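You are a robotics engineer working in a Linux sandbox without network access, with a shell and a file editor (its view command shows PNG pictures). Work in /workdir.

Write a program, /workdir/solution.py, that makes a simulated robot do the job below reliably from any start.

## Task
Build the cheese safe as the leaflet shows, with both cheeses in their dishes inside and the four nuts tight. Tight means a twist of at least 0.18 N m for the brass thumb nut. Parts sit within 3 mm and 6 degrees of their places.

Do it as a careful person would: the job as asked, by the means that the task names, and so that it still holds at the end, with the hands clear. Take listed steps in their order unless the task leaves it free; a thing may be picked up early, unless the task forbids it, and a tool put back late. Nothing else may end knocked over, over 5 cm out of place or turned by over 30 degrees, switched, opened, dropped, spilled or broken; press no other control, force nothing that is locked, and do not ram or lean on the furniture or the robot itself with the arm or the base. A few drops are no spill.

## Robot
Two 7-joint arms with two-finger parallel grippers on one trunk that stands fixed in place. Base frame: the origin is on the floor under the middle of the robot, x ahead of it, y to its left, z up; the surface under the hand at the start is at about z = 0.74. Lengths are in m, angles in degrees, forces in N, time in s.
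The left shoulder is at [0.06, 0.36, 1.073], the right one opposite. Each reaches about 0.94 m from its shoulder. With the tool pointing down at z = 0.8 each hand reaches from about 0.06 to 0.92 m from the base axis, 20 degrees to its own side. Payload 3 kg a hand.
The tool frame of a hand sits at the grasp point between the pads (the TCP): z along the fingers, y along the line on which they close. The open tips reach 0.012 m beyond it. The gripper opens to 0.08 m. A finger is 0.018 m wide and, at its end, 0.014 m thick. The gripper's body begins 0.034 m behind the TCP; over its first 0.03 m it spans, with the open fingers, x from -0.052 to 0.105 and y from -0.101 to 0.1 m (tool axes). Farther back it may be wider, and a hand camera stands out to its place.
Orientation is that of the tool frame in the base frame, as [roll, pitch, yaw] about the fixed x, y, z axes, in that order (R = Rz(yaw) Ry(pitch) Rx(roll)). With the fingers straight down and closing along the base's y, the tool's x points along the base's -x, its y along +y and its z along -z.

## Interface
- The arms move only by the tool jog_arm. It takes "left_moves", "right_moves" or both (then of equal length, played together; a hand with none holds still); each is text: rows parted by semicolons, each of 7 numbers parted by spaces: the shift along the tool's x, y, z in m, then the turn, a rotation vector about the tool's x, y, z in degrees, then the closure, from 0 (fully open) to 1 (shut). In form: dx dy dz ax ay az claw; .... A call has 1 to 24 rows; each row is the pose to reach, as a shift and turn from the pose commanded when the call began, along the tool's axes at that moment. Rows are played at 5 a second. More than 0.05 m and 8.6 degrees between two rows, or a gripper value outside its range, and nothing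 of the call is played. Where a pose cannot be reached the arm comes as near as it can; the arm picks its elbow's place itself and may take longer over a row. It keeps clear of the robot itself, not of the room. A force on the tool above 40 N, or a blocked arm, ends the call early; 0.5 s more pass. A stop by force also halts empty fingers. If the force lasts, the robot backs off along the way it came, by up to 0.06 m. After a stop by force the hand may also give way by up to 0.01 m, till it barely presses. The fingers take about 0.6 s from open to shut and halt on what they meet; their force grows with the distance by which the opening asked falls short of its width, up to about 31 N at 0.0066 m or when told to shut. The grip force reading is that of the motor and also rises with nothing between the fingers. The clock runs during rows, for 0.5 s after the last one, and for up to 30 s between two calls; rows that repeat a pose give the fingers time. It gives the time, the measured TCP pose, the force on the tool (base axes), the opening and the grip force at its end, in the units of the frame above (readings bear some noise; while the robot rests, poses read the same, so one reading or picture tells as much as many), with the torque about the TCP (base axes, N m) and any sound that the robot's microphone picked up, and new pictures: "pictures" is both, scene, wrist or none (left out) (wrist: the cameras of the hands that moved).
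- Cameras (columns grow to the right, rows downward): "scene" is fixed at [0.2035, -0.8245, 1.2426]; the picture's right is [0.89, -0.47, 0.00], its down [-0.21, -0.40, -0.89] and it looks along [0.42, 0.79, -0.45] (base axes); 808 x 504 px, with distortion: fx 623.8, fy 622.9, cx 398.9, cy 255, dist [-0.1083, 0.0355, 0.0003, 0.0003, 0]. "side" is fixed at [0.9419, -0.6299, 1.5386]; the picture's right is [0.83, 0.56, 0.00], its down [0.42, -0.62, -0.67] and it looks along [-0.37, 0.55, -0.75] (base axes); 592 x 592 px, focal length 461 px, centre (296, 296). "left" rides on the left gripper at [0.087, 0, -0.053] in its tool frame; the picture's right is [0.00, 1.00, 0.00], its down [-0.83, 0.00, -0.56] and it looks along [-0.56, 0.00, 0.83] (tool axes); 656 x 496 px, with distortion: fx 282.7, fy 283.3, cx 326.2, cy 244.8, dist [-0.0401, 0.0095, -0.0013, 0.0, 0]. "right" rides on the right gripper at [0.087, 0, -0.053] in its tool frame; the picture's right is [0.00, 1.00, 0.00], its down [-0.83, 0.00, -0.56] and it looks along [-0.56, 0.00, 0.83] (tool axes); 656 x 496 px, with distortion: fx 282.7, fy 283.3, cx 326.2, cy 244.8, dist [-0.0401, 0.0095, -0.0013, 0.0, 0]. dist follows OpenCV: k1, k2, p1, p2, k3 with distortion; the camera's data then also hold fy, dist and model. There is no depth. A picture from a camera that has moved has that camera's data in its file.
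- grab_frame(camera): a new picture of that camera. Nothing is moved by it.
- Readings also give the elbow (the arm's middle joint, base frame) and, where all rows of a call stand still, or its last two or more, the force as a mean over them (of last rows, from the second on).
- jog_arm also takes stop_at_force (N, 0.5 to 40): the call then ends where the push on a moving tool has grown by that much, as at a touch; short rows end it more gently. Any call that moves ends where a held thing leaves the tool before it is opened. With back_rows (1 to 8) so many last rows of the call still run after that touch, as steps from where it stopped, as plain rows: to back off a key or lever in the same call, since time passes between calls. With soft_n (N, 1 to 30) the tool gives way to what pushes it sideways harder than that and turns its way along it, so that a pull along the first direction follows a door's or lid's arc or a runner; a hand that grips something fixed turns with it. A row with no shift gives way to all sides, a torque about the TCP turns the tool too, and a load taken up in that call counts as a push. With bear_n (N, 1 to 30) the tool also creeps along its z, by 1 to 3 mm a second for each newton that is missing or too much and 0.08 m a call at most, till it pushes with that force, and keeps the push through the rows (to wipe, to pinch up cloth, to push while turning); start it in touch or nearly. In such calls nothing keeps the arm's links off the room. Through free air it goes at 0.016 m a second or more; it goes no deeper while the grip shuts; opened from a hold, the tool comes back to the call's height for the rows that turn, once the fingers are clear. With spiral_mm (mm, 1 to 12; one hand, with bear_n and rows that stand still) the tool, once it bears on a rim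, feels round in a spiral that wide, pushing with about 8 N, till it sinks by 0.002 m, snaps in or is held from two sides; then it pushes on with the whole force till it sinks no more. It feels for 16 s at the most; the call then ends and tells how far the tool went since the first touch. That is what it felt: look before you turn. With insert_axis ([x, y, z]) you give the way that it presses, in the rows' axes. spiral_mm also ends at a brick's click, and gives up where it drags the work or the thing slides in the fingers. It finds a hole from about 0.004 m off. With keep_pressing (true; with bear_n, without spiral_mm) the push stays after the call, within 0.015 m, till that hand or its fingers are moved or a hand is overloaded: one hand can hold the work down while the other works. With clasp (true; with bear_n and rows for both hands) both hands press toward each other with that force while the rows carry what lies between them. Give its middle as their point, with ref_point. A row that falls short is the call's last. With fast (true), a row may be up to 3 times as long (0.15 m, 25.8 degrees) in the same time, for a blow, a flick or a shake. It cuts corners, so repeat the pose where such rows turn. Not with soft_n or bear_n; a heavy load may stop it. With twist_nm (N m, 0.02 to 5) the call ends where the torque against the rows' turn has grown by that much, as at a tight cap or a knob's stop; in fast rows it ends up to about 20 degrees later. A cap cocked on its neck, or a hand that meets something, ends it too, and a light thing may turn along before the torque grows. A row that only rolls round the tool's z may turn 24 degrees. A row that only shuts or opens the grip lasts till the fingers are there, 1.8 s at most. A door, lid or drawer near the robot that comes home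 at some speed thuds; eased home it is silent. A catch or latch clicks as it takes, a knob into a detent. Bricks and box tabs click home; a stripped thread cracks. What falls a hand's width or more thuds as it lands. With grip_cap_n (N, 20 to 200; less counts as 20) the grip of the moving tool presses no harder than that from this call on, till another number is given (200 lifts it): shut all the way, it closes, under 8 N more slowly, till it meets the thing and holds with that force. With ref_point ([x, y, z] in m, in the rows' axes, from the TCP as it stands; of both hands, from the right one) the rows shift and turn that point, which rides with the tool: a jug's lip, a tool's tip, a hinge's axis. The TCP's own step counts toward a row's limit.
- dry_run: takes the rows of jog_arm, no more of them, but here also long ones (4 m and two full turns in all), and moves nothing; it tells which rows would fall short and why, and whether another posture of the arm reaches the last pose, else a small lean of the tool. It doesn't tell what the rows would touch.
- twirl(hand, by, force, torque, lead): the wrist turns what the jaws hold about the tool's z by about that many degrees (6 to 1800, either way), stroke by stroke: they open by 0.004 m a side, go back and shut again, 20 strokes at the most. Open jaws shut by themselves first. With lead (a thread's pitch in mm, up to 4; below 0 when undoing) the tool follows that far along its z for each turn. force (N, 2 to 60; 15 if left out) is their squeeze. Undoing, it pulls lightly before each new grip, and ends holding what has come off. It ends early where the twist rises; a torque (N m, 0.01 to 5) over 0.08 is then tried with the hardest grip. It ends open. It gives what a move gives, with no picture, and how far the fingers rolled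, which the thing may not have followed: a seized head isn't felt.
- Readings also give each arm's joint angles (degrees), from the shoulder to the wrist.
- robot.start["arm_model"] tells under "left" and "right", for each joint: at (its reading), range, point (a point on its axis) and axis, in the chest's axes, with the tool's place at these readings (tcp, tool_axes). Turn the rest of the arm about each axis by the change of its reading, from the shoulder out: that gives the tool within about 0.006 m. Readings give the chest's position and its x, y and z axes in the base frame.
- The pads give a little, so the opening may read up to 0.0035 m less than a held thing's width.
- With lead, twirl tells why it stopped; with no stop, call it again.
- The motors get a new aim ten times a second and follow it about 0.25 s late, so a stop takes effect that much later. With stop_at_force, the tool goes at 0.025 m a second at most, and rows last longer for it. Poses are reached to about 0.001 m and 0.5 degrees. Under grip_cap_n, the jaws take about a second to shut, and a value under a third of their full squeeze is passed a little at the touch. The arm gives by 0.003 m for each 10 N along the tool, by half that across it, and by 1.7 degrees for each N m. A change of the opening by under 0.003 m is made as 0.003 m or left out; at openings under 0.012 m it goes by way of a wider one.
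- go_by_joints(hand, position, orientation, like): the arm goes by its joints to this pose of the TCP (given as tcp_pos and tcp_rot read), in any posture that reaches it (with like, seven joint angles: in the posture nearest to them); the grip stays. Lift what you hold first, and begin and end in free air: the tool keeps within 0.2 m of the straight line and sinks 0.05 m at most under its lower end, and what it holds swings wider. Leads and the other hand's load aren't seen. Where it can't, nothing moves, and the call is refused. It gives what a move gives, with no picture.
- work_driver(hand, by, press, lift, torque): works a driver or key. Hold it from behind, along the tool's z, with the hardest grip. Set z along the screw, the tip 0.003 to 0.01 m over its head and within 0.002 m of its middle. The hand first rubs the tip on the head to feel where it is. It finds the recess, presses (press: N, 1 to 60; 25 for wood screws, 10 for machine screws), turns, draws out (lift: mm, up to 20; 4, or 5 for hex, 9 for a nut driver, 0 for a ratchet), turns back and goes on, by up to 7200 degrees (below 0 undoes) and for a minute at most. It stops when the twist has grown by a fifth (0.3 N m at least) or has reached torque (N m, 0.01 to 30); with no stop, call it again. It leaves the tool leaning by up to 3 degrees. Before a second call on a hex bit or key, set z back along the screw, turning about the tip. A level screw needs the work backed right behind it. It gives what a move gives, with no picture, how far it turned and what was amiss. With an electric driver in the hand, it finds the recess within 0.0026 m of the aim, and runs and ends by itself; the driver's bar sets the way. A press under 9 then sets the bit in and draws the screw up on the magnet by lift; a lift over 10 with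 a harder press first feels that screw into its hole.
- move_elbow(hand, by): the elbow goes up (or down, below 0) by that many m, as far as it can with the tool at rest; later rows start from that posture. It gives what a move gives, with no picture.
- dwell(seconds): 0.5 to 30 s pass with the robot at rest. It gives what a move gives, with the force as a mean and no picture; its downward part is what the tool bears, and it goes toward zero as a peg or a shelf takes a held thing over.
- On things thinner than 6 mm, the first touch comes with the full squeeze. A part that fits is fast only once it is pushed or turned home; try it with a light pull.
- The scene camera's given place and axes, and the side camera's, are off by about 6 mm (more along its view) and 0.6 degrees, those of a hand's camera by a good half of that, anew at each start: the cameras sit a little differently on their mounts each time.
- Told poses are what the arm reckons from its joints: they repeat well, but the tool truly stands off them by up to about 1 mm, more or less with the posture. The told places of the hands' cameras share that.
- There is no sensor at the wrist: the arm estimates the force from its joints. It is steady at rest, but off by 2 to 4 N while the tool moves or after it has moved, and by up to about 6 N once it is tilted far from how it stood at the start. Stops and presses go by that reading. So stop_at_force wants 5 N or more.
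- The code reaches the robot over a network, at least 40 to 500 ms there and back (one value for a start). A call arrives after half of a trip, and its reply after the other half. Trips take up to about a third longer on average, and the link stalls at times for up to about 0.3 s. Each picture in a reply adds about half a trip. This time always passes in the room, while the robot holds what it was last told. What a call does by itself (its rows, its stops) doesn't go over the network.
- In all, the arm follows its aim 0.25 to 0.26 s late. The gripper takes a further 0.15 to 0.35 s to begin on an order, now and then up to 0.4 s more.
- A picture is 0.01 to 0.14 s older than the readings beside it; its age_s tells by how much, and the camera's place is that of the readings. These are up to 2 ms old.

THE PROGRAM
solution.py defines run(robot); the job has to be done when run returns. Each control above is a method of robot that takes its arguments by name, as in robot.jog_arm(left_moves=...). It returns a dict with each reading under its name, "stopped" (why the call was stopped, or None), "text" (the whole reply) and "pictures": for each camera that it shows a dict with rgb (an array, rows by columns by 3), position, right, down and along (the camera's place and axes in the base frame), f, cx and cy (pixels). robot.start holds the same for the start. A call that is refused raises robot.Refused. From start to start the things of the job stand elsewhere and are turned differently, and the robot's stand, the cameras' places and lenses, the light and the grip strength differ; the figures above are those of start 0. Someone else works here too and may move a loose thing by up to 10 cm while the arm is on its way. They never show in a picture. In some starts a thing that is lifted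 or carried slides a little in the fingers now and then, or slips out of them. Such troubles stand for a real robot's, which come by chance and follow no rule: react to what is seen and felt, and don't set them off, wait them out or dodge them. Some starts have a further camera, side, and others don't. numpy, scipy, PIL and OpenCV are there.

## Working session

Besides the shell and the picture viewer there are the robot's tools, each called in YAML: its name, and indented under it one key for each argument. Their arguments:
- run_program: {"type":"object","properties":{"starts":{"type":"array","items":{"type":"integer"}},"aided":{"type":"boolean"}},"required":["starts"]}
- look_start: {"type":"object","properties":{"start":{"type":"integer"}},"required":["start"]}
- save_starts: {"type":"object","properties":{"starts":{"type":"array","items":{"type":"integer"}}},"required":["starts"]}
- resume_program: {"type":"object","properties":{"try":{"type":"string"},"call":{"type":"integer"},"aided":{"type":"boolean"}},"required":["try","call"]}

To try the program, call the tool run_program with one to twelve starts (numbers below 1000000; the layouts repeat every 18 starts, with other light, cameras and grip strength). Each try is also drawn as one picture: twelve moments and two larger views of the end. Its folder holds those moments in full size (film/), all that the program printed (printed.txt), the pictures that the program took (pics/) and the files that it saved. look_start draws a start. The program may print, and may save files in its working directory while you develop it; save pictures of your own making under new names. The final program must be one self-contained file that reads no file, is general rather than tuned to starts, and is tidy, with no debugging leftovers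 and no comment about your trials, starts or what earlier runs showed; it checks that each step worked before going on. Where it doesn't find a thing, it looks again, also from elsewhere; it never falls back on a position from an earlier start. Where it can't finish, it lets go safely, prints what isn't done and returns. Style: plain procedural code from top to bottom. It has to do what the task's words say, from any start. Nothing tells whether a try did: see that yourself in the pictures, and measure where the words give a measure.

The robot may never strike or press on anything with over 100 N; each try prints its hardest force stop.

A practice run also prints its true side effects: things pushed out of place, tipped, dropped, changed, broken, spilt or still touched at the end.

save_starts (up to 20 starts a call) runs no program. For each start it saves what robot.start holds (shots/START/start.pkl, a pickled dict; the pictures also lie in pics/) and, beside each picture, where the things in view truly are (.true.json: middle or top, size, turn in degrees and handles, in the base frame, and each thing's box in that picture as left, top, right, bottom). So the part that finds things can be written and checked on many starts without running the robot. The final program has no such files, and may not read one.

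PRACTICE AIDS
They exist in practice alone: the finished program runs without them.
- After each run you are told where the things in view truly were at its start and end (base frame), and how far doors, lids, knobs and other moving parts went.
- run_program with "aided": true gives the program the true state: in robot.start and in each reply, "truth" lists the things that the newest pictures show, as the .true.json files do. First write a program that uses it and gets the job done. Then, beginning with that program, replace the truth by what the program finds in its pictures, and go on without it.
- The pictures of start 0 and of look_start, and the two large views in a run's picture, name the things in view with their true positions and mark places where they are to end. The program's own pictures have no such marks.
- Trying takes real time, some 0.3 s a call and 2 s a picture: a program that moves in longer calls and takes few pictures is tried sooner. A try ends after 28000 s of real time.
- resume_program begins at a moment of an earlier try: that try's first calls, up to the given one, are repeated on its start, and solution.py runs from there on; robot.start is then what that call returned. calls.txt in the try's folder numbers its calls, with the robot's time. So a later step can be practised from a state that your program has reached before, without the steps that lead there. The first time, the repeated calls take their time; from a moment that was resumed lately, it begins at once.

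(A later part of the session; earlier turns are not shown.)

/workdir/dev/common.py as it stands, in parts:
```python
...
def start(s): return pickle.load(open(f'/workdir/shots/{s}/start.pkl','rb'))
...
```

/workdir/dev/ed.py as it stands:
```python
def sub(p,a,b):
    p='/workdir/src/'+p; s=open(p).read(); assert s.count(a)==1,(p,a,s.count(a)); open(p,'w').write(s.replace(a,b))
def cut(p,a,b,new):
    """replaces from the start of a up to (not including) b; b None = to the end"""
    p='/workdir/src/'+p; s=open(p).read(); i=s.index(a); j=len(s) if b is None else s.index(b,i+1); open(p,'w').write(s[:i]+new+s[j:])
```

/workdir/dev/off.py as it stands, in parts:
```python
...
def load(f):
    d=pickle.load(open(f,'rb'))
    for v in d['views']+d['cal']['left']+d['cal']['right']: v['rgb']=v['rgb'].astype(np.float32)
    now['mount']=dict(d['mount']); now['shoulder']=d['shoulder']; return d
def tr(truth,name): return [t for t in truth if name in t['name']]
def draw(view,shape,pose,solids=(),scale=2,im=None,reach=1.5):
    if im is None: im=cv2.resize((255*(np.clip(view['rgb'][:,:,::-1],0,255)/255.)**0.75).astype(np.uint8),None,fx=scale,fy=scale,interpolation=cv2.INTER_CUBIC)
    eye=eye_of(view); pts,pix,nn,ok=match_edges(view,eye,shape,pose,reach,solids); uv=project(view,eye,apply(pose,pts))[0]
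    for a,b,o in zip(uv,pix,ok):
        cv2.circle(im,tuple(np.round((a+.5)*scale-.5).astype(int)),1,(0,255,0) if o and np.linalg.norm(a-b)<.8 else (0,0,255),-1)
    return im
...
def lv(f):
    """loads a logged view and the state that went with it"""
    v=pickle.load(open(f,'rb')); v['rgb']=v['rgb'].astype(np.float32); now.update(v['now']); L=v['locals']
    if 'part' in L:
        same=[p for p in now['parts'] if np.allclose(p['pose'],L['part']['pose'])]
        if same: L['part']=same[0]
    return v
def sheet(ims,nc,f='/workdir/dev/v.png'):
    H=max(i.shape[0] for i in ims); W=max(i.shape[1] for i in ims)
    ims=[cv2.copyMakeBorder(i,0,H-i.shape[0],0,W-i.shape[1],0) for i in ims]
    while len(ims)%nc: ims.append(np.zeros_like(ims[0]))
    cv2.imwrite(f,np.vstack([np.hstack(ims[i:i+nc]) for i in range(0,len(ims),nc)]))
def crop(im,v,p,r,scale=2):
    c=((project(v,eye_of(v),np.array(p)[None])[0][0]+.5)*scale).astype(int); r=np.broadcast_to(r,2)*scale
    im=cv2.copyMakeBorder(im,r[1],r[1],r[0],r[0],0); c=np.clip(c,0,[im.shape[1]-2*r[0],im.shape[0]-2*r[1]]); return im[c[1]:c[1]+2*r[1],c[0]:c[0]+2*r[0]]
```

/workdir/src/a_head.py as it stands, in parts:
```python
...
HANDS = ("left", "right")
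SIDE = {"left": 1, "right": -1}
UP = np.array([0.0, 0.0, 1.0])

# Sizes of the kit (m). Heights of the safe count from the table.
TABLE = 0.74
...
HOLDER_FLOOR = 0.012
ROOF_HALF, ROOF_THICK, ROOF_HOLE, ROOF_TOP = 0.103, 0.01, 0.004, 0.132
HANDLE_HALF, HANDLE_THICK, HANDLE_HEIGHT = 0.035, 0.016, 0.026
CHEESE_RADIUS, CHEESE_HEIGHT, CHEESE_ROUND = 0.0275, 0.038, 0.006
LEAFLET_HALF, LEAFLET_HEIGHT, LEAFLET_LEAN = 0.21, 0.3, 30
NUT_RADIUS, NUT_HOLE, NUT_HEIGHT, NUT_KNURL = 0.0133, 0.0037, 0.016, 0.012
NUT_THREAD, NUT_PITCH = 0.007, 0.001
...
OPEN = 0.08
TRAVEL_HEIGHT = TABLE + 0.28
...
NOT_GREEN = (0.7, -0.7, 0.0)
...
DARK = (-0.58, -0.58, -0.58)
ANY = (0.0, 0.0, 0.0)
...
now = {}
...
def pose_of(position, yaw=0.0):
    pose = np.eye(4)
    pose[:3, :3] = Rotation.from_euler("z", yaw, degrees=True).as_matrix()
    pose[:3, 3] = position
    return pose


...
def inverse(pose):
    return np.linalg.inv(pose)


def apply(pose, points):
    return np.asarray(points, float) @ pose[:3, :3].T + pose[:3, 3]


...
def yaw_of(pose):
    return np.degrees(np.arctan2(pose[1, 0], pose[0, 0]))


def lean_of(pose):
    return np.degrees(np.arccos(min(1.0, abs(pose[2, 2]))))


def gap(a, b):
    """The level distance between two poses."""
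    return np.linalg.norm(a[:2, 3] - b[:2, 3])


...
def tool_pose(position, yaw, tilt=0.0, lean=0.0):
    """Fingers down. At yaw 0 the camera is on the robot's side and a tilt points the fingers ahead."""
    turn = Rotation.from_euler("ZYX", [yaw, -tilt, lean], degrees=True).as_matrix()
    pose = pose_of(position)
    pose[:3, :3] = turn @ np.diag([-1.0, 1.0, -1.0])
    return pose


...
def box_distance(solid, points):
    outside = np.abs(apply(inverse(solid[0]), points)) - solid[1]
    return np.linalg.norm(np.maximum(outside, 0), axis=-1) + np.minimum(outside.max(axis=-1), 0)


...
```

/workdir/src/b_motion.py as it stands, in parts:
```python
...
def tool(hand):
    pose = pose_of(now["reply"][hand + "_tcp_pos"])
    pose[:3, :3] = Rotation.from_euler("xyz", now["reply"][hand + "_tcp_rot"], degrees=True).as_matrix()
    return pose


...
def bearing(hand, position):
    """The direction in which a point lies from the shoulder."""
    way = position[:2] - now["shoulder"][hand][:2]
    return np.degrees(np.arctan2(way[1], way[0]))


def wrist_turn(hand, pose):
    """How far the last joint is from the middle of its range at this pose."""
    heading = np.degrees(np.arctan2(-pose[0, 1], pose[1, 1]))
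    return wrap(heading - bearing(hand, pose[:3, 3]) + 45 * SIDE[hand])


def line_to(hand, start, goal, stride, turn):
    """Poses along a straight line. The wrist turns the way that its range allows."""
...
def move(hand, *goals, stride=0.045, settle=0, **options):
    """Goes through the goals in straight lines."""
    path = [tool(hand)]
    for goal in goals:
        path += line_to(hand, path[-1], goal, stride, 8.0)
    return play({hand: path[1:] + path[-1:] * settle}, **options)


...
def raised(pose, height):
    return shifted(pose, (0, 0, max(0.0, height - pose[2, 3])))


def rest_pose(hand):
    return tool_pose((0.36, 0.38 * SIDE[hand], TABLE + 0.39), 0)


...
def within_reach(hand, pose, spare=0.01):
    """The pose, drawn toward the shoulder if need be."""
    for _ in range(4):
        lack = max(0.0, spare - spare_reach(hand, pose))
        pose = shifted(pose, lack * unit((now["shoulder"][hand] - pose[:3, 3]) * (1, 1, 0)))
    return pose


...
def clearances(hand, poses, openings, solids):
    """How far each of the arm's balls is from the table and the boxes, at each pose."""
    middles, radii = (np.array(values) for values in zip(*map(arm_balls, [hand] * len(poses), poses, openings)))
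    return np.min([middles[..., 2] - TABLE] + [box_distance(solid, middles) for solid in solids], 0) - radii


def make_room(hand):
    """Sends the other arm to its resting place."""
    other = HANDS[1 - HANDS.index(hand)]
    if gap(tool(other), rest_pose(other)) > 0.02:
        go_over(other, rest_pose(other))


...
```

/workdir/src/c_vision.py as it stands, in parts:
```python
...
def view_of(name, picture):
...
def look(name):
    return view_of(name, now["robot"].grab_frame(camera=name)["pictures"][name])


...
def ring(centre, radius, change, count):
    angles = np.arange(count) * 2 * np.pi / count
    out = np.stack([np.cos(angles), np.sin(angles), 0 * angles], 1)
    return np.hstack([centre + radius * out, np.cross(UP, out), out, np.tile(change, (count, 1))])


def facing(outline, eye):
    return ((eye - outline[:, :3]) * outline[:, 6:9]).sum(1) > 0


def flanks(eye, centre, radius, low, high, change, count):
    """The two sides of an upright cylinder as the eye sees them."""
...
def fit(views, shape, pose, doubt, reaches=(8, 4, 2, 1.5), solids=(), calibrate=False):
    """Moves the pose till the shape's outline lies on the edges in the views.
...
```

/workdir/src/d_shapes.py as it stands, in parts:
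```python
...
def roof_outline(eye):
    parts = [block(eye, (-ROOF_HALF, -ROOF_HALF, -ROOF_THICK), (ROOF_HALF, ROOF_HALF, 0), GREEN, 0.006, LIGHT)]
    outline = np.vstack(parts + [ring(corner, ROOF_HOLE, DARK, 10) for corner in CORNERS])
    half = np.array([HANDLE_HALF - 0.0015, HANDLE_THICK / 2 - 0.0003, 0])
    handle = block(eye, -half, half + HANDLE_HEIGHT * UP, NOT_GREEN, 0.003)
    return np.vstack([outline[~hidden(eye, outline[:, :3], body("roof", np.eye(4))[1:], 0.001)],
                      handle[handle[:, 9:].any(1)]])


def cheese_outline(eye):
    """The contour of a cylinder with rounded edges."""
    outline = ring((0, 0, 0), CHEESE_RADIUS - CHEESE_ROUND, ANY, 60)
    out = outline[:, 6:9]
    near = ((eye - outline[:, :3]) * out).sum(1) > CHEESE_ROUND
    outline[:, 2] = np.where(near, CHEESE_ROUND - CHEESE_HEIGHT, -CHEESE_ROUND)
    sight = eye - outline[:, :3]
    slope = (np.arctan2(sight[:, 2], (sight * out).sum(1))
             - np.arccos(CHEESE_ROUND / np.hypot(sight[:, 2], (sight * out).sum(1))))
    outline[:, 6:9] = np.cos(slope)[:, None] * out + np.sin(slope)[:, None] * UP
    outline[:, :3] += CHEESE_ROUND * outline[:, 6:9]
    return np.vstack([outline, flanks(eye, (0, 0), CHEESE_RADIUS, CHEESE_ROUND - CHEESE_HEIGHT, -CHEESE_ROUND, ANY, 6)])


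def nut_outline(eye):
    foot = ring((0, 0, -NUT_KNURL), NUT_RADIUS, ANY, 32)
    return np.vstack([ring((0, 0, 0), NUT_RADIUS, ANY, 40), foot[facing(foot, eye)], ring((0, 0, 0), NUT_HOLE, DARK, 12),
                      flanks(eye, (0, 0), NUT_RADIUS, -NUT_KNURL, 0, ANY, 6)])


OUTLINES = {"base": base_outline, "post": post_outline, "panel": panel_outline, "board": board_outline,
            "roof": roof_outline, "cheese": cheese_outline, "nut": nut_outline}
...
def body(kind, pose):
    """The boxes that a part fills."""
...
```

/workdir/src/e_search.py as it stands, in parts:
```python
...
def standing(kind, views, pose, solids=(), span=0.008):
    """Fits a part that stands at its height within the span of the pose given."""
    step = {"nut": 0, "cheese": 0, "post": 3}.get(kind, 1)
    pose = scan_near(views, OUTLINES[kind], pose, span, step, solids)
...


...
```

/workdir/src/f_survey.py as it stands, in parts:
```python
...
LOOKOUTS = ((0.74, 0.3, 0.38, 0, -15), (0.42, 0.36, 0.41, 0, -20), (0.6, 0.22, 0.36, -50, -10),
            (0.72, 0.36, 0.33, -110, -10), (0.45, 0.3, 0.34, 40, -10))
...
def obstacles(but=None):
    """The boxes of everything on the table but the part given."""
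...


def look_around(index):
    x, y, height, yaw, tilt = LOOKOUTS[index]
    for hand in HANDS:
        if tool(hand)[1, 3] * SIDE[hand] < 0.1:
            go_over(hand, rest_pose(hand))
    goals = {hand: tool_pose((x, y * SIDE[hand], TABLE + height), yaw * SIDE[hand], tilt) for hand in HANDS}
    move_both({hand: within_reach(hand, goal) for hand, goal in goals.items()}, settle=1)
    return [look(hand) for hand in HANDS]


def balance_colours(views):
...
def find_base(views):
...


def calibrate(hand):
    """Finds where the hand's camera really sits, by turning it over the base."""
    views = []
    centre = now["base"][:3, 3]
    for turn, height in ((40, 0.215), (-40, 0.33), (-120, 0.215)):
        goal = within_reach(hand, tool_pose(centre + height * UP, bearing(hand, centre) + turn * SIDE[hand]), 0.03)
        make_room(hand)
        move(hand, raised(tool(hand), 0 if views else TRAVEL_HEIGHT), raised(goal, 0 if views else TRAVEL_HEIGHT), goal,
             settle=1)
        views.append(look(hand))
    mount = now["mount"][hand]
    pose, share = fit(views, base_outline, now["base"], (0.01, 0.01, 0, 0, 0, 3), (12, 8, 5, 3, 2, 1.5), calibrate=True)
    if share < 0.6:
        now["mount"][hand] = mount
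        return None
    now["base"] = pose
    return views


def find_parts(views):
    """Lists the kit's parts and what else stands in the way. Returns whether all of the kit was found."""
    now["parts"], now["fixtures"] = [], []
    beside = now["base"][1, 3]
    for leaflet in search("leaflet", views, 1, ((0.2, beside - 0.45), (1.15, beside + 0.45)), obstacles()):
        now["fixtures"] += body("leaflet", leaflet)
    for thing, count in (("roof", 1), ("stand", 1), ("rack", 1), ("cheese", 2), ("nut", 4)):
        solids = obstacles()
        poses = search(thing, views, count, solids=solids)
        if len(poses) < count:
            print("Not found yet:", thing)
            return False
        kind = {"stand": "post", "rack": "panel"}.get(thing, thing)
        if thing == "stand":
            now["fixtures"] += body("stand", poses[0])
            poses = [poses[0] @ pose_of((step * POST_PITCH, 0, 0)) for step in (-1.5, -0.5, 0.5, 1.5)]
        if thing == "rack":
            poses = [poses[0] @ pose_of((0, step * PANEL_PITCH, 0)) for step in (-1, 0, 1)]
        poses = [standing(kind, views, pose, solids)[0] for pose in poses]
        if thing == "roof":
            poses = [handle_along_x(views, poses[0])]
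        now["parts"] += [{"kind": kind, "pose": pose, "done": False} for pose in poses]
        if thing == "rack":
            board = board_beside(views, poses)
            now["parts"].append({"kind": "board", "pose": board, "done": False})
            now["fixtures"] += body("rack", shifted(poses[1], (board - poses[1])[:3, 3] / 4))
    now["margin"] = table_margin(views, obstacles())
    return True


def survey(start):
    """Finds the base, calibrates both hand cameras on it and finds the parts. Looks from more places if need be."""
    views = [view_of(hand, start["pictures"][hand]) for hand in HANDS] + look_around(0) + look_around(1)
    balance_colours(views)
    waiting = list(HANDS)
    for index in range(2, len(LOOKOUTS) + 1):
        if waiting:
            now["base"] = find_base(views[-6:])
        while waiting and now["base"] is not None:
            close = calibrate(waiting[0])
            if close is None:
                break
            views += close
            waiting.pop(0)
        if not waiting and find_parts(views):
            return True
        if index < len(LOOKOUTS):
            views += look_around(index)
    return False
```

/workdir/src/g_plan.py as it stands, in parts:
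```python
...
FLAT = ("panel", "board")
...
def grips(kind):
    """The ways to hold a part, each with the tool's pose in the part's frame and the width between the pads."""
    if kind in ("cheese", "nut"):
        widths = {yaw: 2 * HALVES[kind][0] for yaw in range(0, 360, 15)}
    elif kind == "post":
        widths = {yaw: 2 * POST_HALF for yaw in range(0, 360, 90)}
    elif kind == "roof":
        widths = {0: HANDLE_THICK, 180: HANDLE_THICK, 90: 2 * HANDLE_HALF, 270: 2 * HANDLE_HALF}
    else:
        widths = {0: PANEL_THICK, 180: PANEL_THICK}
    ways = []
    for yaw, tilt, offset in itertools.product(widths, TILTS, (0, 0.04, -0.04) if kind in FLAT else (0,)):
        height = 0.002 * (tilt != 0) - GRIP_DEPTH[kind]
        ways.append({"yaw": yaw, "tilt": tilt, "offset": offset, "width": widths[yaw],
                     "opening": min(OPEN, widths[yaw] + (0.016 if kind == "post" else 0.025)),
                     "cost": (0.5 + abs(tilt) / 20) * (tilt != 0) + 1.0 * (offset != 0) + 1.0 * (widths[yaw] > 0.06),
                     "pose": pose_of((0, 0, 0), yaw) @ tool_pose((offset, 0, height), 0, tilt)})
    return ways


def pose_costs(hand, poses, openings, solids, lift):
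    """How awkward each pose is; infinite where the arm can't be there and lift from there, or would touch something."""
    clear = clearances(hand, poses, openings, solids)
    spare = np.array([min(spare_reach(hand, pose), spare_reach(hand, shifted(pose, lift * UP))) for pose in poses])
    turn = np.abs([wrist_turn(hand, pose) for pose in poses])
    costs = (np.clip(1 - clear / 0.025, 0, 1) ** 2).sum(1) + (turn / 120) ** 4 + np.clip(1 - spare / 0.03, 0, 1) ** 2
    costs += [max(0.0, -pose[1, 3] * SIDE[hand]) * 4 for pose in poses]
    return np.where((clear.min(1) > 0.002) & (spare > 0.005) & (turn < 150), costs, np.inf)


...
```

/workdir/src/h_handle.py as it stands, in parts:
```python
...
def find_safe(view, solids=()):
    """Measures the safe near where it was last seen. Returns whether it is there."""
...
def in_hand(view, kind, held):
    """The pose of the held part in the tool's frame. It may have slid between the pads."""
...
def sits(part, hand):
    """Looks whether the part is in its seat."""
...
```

```bash
cd /workdir && cat > /tmp/p.py <<'E'
exec(open('/workdir/dev/ed.py').read())
sub('a_head.py','CHEESE_RADIUS, CHEESE_HEIGHT, CHEESE_ROUND = 0.0275, 0.038, 0.006','''CHEESE_RADIUS, CHEESE_HEIGHT = 0.0272, 0.038
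CHEESE_PROFILE = np.array([(0, 0), (0.0238, -0.0002), (0.0271, -0.005), (0.0271, -0.0338), (0.0246, -0.0378), (0, -0.038)])''')
sub('a_head.py','0.0133, 0.0037, 0.016, 0.012','0.0132, 0.0033, 0.016, 0.011')
sub('a_head.py','0.103, 0.01, 0.004, 0.132','0.103, 0.01, 0.0043, 0.132')
cut('d_shapes.py','def cheese_outline','OUTLINES = ','''def cheese_outline(eye):
    """The edge of the top, and the contour of the rest."""
    parts = [flanks(eye, (0, 0), CHEESE_RADIUS, CHEESE_PROFILE[3, 1], CHEESE_PROFILE[2, 1], ANY, 6)]
    for index, (radius, height) in enumerate(CHEESE_PROFILE[1:-1]):
        circle = ring((0, 0, height), radius, ANY, 60)
        above, below = (((eye - circle[:, :3]) * (run * UP - rise * circle[:, 6:9])).sum(1) > 0
                        for run, rise in np.diff(CHEESE_PROFILE[index:index + 3], axis=0))
        parts.append(circle[(above != below) | (above & (index == 0))])
    return np.vstack(parts)


def nut_outline(eye):
    foot = ring((0, 0, -NUT_KNURL), NUT_RADIUS, ANY, 32)
    return np.vstack([ring((0, 0, 0), NUT_RADIUS, ANY, 40), ring((0, 0, -0.0007), NUT_HOLE, DARK, 16),
                      foot[facing(foot, eye)], flanks(eye, (0, 0), NUT_RADIUS, -NUT_KNURL, 0, ANY, 6)])


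''')
sub('d_shapes.py','half + HANDLE_HEIGHT * UP, NOT_GREEN','half + (HANDLE_HEIGHT - 0.0013) * UP, NOT_GREEN')
sub('b_motion.py','(0.36, 0.38 * SIDE[hand], TABLE + 0.39)','(0.44, 0.4 * SIDE[hand], TABLE + 0.37)')
cut('b_motion.py','def make_room',None,'''def straighten(hand):
    """Brings an elbow that has wandered aside back up, with the hand high over the table."""
    if abs(now["reply"][hand + "_joint angles"][2]) < 40:
        return
    move(hand, within_reach(hand, raised(tool(hand), TRAVEL_HEIGHT + 0.05)))
    position, side = tool(hand)[:3, 3], SIDE[hand]
    posture = [-side * bearing(hand, position), 0, 0, 120, 0, 55, side * wrist_turn(hand, tool(hand)) - 45]
    try:
        now["reply"] = now["robot"].go_by_joints(hand=hand, position=position.tolist(), like=np.array(posture).tolist(),
                                                 orientation=now["reply"][hand + "_tcp_rot"])
    except now["robot"].Refused:
        now["reply"] = now["robot"].move_elbow(hand=hand, by=0.2)


def go_over(hand, goal, load=None):
    """Goes to the goal over everything on the table. The load is points, in the tool's frame, of what it carries."""
    if load is None:
        straighten(hand)
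    for height in TRAVEL_HEIGHT + 0.03 * np.arange(5):
        ends = [within_reach(hand, raised(pose, height)) for pose in (tool(hand), goal)]
        path = line_to(hand, *ends, 0.03, 8.0)
        carried = np.array([apply(pose, [(0, 0, 0)] if load is None else load) for pose in path])
        if (clearances(hand, path, [OPEN] * len(path), now["fixtures"]).min() > 0.02
                and all(box_distance(solid, carried).min() > 0.03 for solid in now["fixtures"])):
            break
    return move(hand, *ends, goal, settle=1)


def rest(hand):
    if gap(tool(hand), rest_pose(hand)) > 0.02:
        go_over(hand, rest_pose(hand))


def travel(hand, goal, load=None):
    """Sends the other arm to its resting place, then goes to the goal."""
    rest(OTHER[hand])
    return go_over(hand, goal, load)


''')
sub('a_head.py','SIDE = {"left": 1, "right": -1}\n','SIDE = {"left": 1, "right": -1}\nOTHER = {"left": "right", "right": "left"}\n')
sub('f_survey.py','''            go_over(hand, rest_pose(hand))
''','''            rest(hand)
''')
cut('f_survey.py','def calibrate','def find_parts','''def look_at_base(hand):
    """Views of the base with the hand turned and shifted in several ways."""
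    views, centre = [], now["base"][:3, 3]
    rest(OTHER[hand])
    for turn, aside, height in ((40, 0, 0.215), (-40, 0.08, 0.27), (-40, -0.08, 0.3), (-120, 0, 0.215)):
        goal = tool_pose(centre + height * UP, bearing(hand, centre) + turn * SIDE[hand]) @ pose_of((0, aside, 0))
        goal, level = within_reach(hand, goal, 0.03), 0 if views else TRAVEL_HEIGHT
        move(hand, raised(tool(hand), level), raised(goal, level), goal, settle=1)
        views.append(look(hand))
    return views


def calibrate(hand, views):
    """Finds from these views of the base where the hand's camera really sits. Returns whether that worked."""
    mount = now["mount"][hand]
    pose, share = fit(views, base_outline, now["base"], (0.01, 0.01, 0, 0, 0, 3), (12, 8, 5, 4, 3, 2, 1.5), calibrate=True)
    if share > 0.72:
        now["base"] = pose
    else:
        now["mount"][hand] = mount
    return share > 0.72


''')
cut('f_survey.py','def survey',None,'''def survey(start):
    """Finds the base, calibrates both hand cameras on it and finds the parts. Looks from more places if need be."""
    views = [view_of(hand, start["pictures"][hand]) for hand in HANDS] + look_around(0) + look_around(1)
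    balance_colours(views)
    now["base"], waiting = find_base(views), list(HANDS)
    for index in range(2, len(LOOKOUTS) + 1):
        while waiting and now["base"] is not None:
            views += look_at_base(waiting[0])
            if not calibrate(waiting[0], views[-4:]):
                break
            waiting.pop(0)
        if not waiting and find_parts(views):
            return True
        if index < len(LOOKOUTS):
            views += look_around(index)
            now["base"] = find_base(views[-3:]) if waiting else now["base"]
    return False


''')
sub('g_plan.py','(0, 0.04, -0.04) if kind in FLAT','(0, -0.03, -0.055) if kind in FLAT')
sub('g_plan.py','1.0 * (offset != 0)','30 * abs(offset)')
sub('g_plan.py','''    costs += [max(0.0, -pose[1, 3] * SIDE[hand]) * 4 for pose in poses]
    return np.where((clear.min(1) > 0.002) & (spare > 0.005) & (turn < 150), costs, np.inf)''','''    across = np.array([max(0.0, -pose[1, 3] * SIDE[hand]) for pose in poses])
    return np.where((clear.min(1) > 0.002) & (spare > 0.005) & (turn < 150) & (across < 0.22), costs + 4 * across, np.inf)''')
E
python3 /tmp/p.py; cat dev/x4.py; cat dev/fake.py; time python3 dev/x4.py 2>&1 | cut -c1-250
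```

```text
exec(open('/workdir/dev/fake.py').read())
for s in map(int,sys.argv[1:]) if sys.argv[1:] else range(18):
    fake(s); out=[]; t0=time.time()
    shift=best_shift(); out.append('shift %.2f %.2f -> %.2f %.2f'%(*shift[:2],*(now['base'][:2,3]+shift[:2])))
    def relay(p,keep,why):
        pl=plan_for(p,free_spots(p,keep)); out.append('[%s %s %s]'%(why,p['kind'],'--' if pl is None else '%.0f %.2f'%(pl['cost'],gap(p['pose'],pl['target']))))
        if pl: p['pose']=pl['target']
    for p in in_the_way(shift): relay(p,swept(shift),'way')
    now['base']=shifted(now['base'],shift)
    for p in parts('roof')+parts('nut'):
        if trouble_beside(now['base'],ways_to_take(p))==HOPELESS: relay(p,(),'later')
    for kind in ('cheese','post','board','panel','roof','nut'):
        for p in parts(kind):
            pl=plan_for(p,free_seats(kind))
            if pl is None: out.append(kind+':--'); continue
            g=pl['grip']; lean=lean_of(pl['pick']@pl['held'])
            out.append('%s:%s%s%s%s/%.0f'%(kind[:2],pl['hand'][0],g['tilt'] or '','o' if g['offset'] else '','L%.0f'%lean if lean>1 else '',pl['cost'])); p['pose']=pl['target']; p['done']=True
    print(s,' '.join(out),round(time.time()-t0,1))
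# fills `now` from the truth of a saved start (for planning tests)
exec(open('/workdir/dev/off.py').read())
sys.path.insert(0,'/workdir/dev')
import common,os
def fake(s,leaf=True):
    T=common.truth(s); d=common.start(s)
    now['shoulder']={h:np.array(d['arm_model'][h]['point'][0])+d['chest position'] for h in HANDS}
    now['parts']=[]; now['fixtures']=[]
    for k,n in {'post':'post','panel':'gauze','roof':'roof','cheese':'cured','nut':'nut','board':'back'}.items():
        for t in tr(T,n): now['parts'].append(dict(kind=k,pose=pose_of((*t['centre'][:2],TABLE+TOPS[{'post':'stand','panel':'rack','board':'rack'}.get(k,k)]),t['yaw']),done=False))
    t=tr(T,'base')[0]; now['base']=pose_of((*t['centre'][:2],TABLE),t['yaw'])
    for k,g in (('stand',parts('post')),('rack',parts('panel')+parts('board'))):
        c=np.mean([p['pose'][:3,3] for p in g],0); w=g[0]['pose'][:3,3]-c
        now['fixtures']+=body(k,pose_of(c,np.degrees(np.arctan2(w[1],w[0]))+90*(k=='rack')))
    if leaf:
        sc,lf,m=pickle.load(open('/workdir/dev/leaf.pkl','rb'))[s]; now['fixtures']+=body('leaflet',lf)
        g=grid_over(WORKSPACE); now['margin']=np.minimum(np.minimum(g[...,0]-.24,1.0-g[...,0]),.55-np.abs(g[...,1]))
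    return d
0 shift -0.20 -0.04 -> 0.45 -0.02 ch:r/1 ch:r/1 po:l/2 po:l/3 po:l/3 po:l/3 bo:l21oL3/8 pa:l/1 pa:l/2 pa:l/1 ro:r/0 nu:r/2 nu:r/2 nu:r21/5 nu:l28/6 6.1
1 shift -0.10 -0.04 -> 0.59 0.02 [way nut 3 0.35] ch:l/1 ch:l12/3 po:r/3 po:r/2 po:r/2 po:r/3 bo:r/2 pa:r/1 pa:r/2 pa:r/1 ro:l/1 nu:r/2 nu:l/2 nu:l/2 nu:l/2 6.5
2 shift 0.00 0.00 -> 0.61 0.04 ch:r/1 ch:r/1 po:l/2 po:l/3 po:l/2 po:l/2 bo:l/1 pa:l/1 pa:l/2 pa:l/1 ro:r/1 nu:r/2 nu:r/2 nu:r/3 nu:r/3 6.5
3 shift -0.24 -0.04 -> 0.45 -0.11 [way cheese 1 0.20] ch:l/1 ch:r/1 po:l/3 po:l/3 po:l/4 po:l/3 bo:lL3/3 pa:l/2 pa:l/2 pa:l/1 ro:r/0 nu:r/2 nu:r/2 nu:r/2 nu:l-35/9 6.5
4 shift -0.12 -0.08 -> 0.62 -0.01 [way nut 3 0.18] ch:r/1 ch:r/1 po:l/2 po:l/3 po:l/3 po:l/2 bo:l/2 pa:l/1 pa:l/2 pa:l/1 ro:r21/5 nu:r12/4 nu:l/2 nu:r12/5 nu:r/2 7.2
5 shift -0.14 0.02 -> 0.55 0.06 [way nut 4 0.21] ch:r/1 ch:r/1 po:l/2 po:l/2 po:l/3 po:l/2 bo:l/2 pa:l/1 pa:l/1 pa:l/1 ro:r/1 nu:r/2 nu:r/2 nu:l/2 nu:r/3 7.3
6 shift -0.20 -0.14 -> 0.52 0.08 [way cheese 1 0.20] [way nut 5 0.41] ch:r/1 ch:r/1 po:l/2 po:l/2 po:l/2 po:l/2 bo:l/2 pa:l/2 pa:l/2 pa:l/1 ro:r/1 nu:r/2 nu:r/2 nu:l/3 nu:l/2 7.6
7 shift -0.06 0.00 -> 0.50 0.10 ch:r/1 ch:r/1 po:l/2 po:l/2 po:l/2 po:l/2 bo:l/1 pa:l/2 pa:l/1 pa:l/1 ro:r/1 nu:r/2 nu:r/2 nu:r/3 nu:l12/4 6.1
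8 shift 0.00 0.00 -> 0.41 0.04 ch:r/1 ch:l/1 po:l/2 po:l/2 po:l/3 po:l/4 bo:l/1 pa:l/1 pa:l/2 pa:l/1 ro:r/0 nu:r/2 nu:r/2 nu:r/3 nu:r/3 6.6
9 shift -0.08 -0.04 -> 0.56 0.07 [way cheese 1 0.13] ch:l/1 ch:r/1 po:l/2 po:l/3 po:l/2 po:l/2 bo:l/1 pa:l/1 pa:l/2 pa:l/1 ro:r/1 nu:r/3 nu:r/2 nu:l12/5 nu:l/2 6.7
10 shift -0.06 0.02 -> 0.62 0.00 ch:r/1 ch:r/1 po:l/2 po:l/3 po:l/3 po:l/2 bo:l-21L6/10 pa:l/1 pa:l/2 pa:l/1 ro:r/0 nu:r/2 nu:r/2 nu:r12/4 nu:r28/7 5.2
11 shift 0.00 0.00 -> 0.49 0.02 ch:r/1 ch:l-12/3 po:l/2 po:l/3 po:l/3 po:l/2 bo:l/1 pa:l/1 pa:l/2 pa:l/1 ro:r/0 nu:r/2 nu:r/2 nu:l/2 nu:r/2 5.6
12 shift -0.06 -0.02 -> 0.53 0.08 ch:r/1 ch:r/1 po:l/2 po:l/3 po:l/2 po:l/2 bo:l/1 pa:l/1 pa:l/2 pa:l/1 ro:r/1 nu:r/2 nu:r/2 nu:r/3 nu:l12/4 4.9
13 shift -0.10 0.00 -> 0.51 -0.04 [way cheese 1 0.09] ch:r/1 ch:r/1 po:l/2 po:l/3 po:l/3 po:l/3 bo:l/2 pa:l/2 pa:l/2 pa:l/1 ro:r/0 nu:r/2 nu:r/2 nu:l12/4 nu:r/2 4.8
14 shift -0.10 0.02 -> 0.58 -0.02 [way nut 3 0.16] ch:r/1 ch:r/1 po:l/2 po:l/3 po:l/3 po:l/2 bo:l/2 pa:l/2 pa:l/2 pa:l/1 ro:r/1 nu:r/2 nu:r/2 nu:r/2 nu:l/2 5.9
15 shift -0.04 -0.04 -> 0.46 -0.05 ch:r/1 ch:r/1 po:l/2 po:l/3 po:l/2 po:l/3 bo:l/2 pa:l/2 pa:l/2 pa:l/1 ro:r/0 nu:r/2 nu:r/2 nu:r/2 nu:l28/6 6.1
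16 shift 0.00 0.00 -> 0.44 -0.09 ch:r/1 ch:r/1 po:l/3 po:l/3 po:l/4 po:l/3 bo:l/2 pa:l/2 pa:l/2 pa:l/1 ro:r/0 nu:r/2 nu:r12/5 nu:r/2 nu:r12/4 6.7
17 shift -0.12 0.02 -> 0.55 -0.06 [way cheese 1 0.17] ch:r/1 ch:r/1 po:l/2 po:l/3 po:l/3 po:l/3 bo:l/2 pa:l/2 pa:l/2 pa:l/1 ro:r/0 nu:r/2 nu:r/2 nu:r/2 nu:l12/5 6.5
real	1m53.858s
user	1m50.152s
sys	0m0.299s
```

```bash
cd /workdir && grep -v 'joints allow' runs/015_start10/log.txt | sed -n '/fit_part board/,$p' | cut -c1-150 | head -16; cat > dev/x20.py <<'E'
exec(open('/workdir/dev/off.py').read())
N=pickle.load(open('/tmp/N.pkl','rb')); ims=[]; np.set_printoptions(precision=1)
for f in sorted(glob.glob('/workdir/runs/015_start10/v*.pkl')):
    v=lv(f); L=v['locals']
    if L.get('kind')!='board' or len(ims)>=3: continue
    now['mount'][v['name']]=N['015_start10',v['name']]; t=tr(v['truth'],'back')[0]; print(v['call'],v['caller'],t,'in tool',apply(inverse(v['tool']),t['centre'])*1e3)
    if v['caller']=='take': p,q=standing('board',[v],L['part']['pose'],obstacles(L['part']),.003)
    else: now['reply']={}; p=v['tool']@in_hand(v,'board',L['plan']['held'])
    print('   fitted',apply(p,(0,0,-.0465))*1e3,apply(inverse(v['tool'])@p,(0,0,-.0465))*1e3,lean_of(p)); ims.append(draw(v,board_outline,p,(),1))
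sheet(ims,3)
E
python3 dev/x20.py
```

```text
[136] CHECKPOINT fit_part board t=314
[138]    fit standing/board_outline share 0.66 d [0.2 0.  0. ] rot [ 0.   0.  -0.2] at [879.7 236.6 845. ]
[143]   plan left 180 -21 0 9.6 w 0.0056
[145]    fit in_hand/outline share 1.00 d [0.5 0.3 0.8] rot [ 0.  -0.1  0.1] at [630.1 -57.3 997.9]
[145]    fit find_safe/safe_outline share 0.78 d [0.3 0.2 0.4] rot [0. 0. 0.] at [634.5  -5.5 740.4]
[147] jog_arm stop: stopped in row 8 (left hand): the force on the tool changed by as much {}
[147] EVENT   insert board False [ 0.8  0.5 90.1] [-0.4  2.4  1.3]
[150]    fit in_hand/outline share 0.98 d [-0.7  0.   0.7] rot [ 0.  -0.7  0. ] at [629.8 -60.4 998.8]
[150]    fit find_safe/safe_outline share 0.79 d [0.2 0.1 0.6] rot [ 0.   0.  -0.1] at [634.4  -5.3 740.6]
[152] jog_arm stop: stopped in row 8 (left hand): the force on the tool changed by as much {}
[153] EVENT jog_arm STOPPED stopped in row 2 (left hand): it sank and bears again, or is held from two sides; the commanded pose is now the measured o
[154] jog_arm stop: stopped in row 2 (left hand): the force on the tool changed by as much {}
[156] jog_arm stop: stopped in row 2 (left hand): the force on the tool changed by as much {}
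[157] EVENT   insert board False [-15.4  23.1  69.2] [  1.4 -10.3   8. ]
[160]    fit in_hand/outline share 0.64 d [-0.  -0.1  0.4] rot [-0.1 -0.4  0.3] at [631.  -55.4 993.4]
[160]    fit find_safe/safe_outline share 0.17 d [ 0.7  0.5 -0.1] rot [ 0.   0.  -0.3] at [625.9   2.5 739.9]
138 take {'name': 'back board', 'centre': [0.879, 0.237, 0.798], 'size': [0.148, 0.006, 0.093], 'yaw': -111.0, 'tilt': 0, 'foot_top_z': [0.752, 0.845]} in tool [-32.3  14.7  83.1]
   fitted [878.7 237.  798.5] [-32.2  14.5  82.6] 8.537736462515939e-07
145 put {'name': 'back board', 'centre': [0.63, -0.057, 0.957], 'size': [0.148, 0.006, 0.093], 'yaw': -94.0, 'tilt': 0, 'foot_top_z': [0.91, 1.004]} in tool [-14.    0.1  39. ]
   fitted [629.9 -57.4 956.9] [-14.4  -0.1  38.9] 0.5429391975964198
150 put {'name': 'back board', 'centre': [0.63, -0.061, 0.959], 'size': [0.148, 0.006, 0.093], 'yaw': -94.0, 'tilt': 3, 'foot_top_z': [0.909, 1.008]} in tool [-15.6   0.3  37.6]
   fitted [629.7 -60.2 957.1] [-15.5  -0.   39.6] 1.073339362806451
```

View /workdir/dev/v.png

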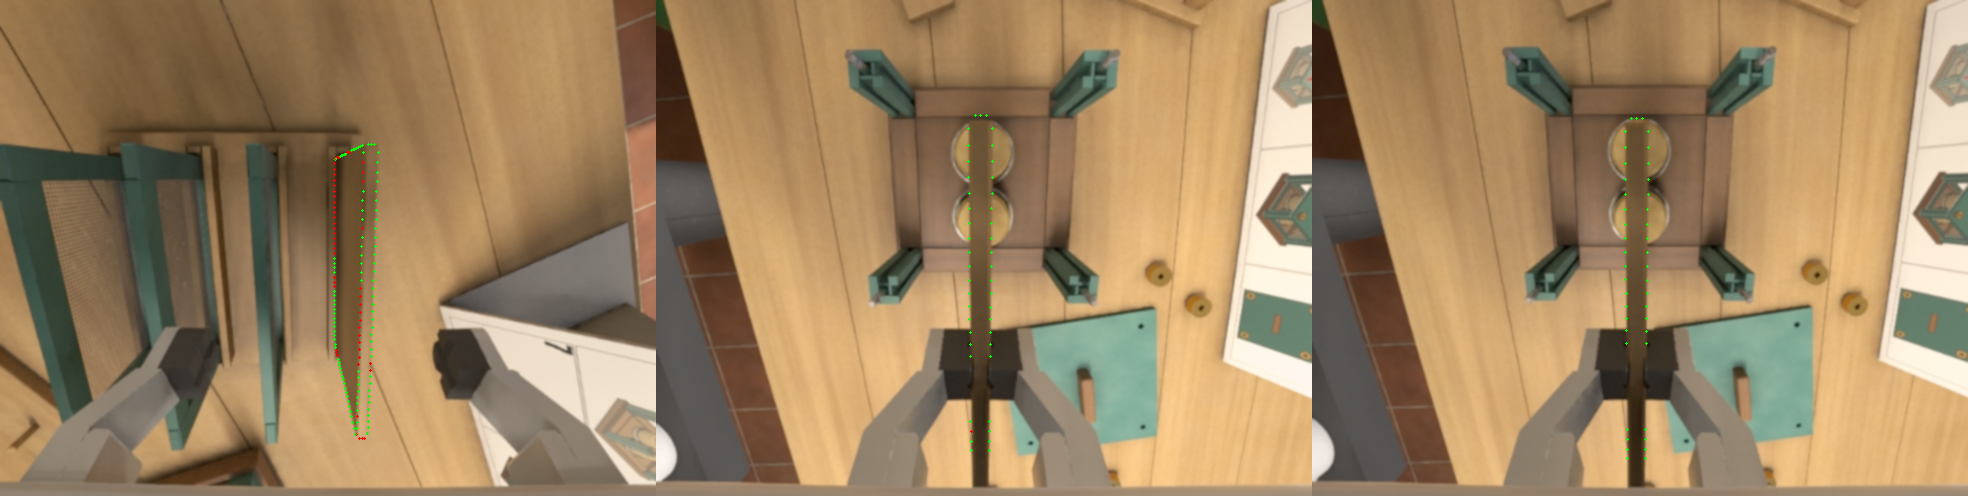

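```bash
cd /workdir && cat > dev/x21.py <<'E'
exec(open('/workdir/dev/off.py').read())
N=pickle.load(open('/tmp/N.pkl','rb')); ims=[]; np.set_printoptions(precision=1)
v=lv('/workdir/runs/015_start10/v145.pkl'); L=v['locals']; now['reply']={}
print([(t['name'][-6:],t['centre'],t['yaw'],t['tilt']) for t in v['truth'] if 'post' in t['name'] or 'base' in t['name']])
h=in_hand(v,'board',L['plan']['held']); find_safe(v,body('board',v['tool']@h)); print(now['base'][:3,3]*1e3,yaw_of(now['base']),yaw_of(v['tool']@h),(now['base']@L['plan']['seat'])[:3,3]*1e3,[round(yaw_of(p['pose']),1) for p in parts('post')])
now['mount'][v['name']]=N['015_start10',v['name']]
im=draw(v,board_outline,v['tool']@L['plan']['held'],(),6); ims.append(im[90*6:160*6,290*6:360*6])
for p in parts('post'): ims.append(crop(im,v,p['pose'][:3,3],35,6))
v=lv('/workdir/runs/015_start0/v171.pkl'); L=v['locals']; now['mount'][v['name']]=N['015_start0',v['name']]
im=draw(v,panel_outline,v['tool']@L['plan']['held'],(),3); ims.append(im[30*3:170*3,255*3:395*3])
sheet(ims,3)
E
python3 dev/x21.py
```

```text
[('e base', [0.634, -0.005, 0.813], -94.0, 0), ('r post', [0.711, -0.092, 0.812], 86.0, 0), ('r post', [0.558, 0.083, 0.812], -94.0, 0), ('r post', [0.547, -0.081, 0.812], -4.0, 0), ('r post', [0.722, 0.072, 0.812], 177.0, 0)]
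[634.4  -5.4 740.6] 86.14993503960496 85.8915000323141 [552.6   0.1 861.6] [np.float64(176.1), np.float64(-3.9), np.float64(-93.9), np.float64(86.1)]
```

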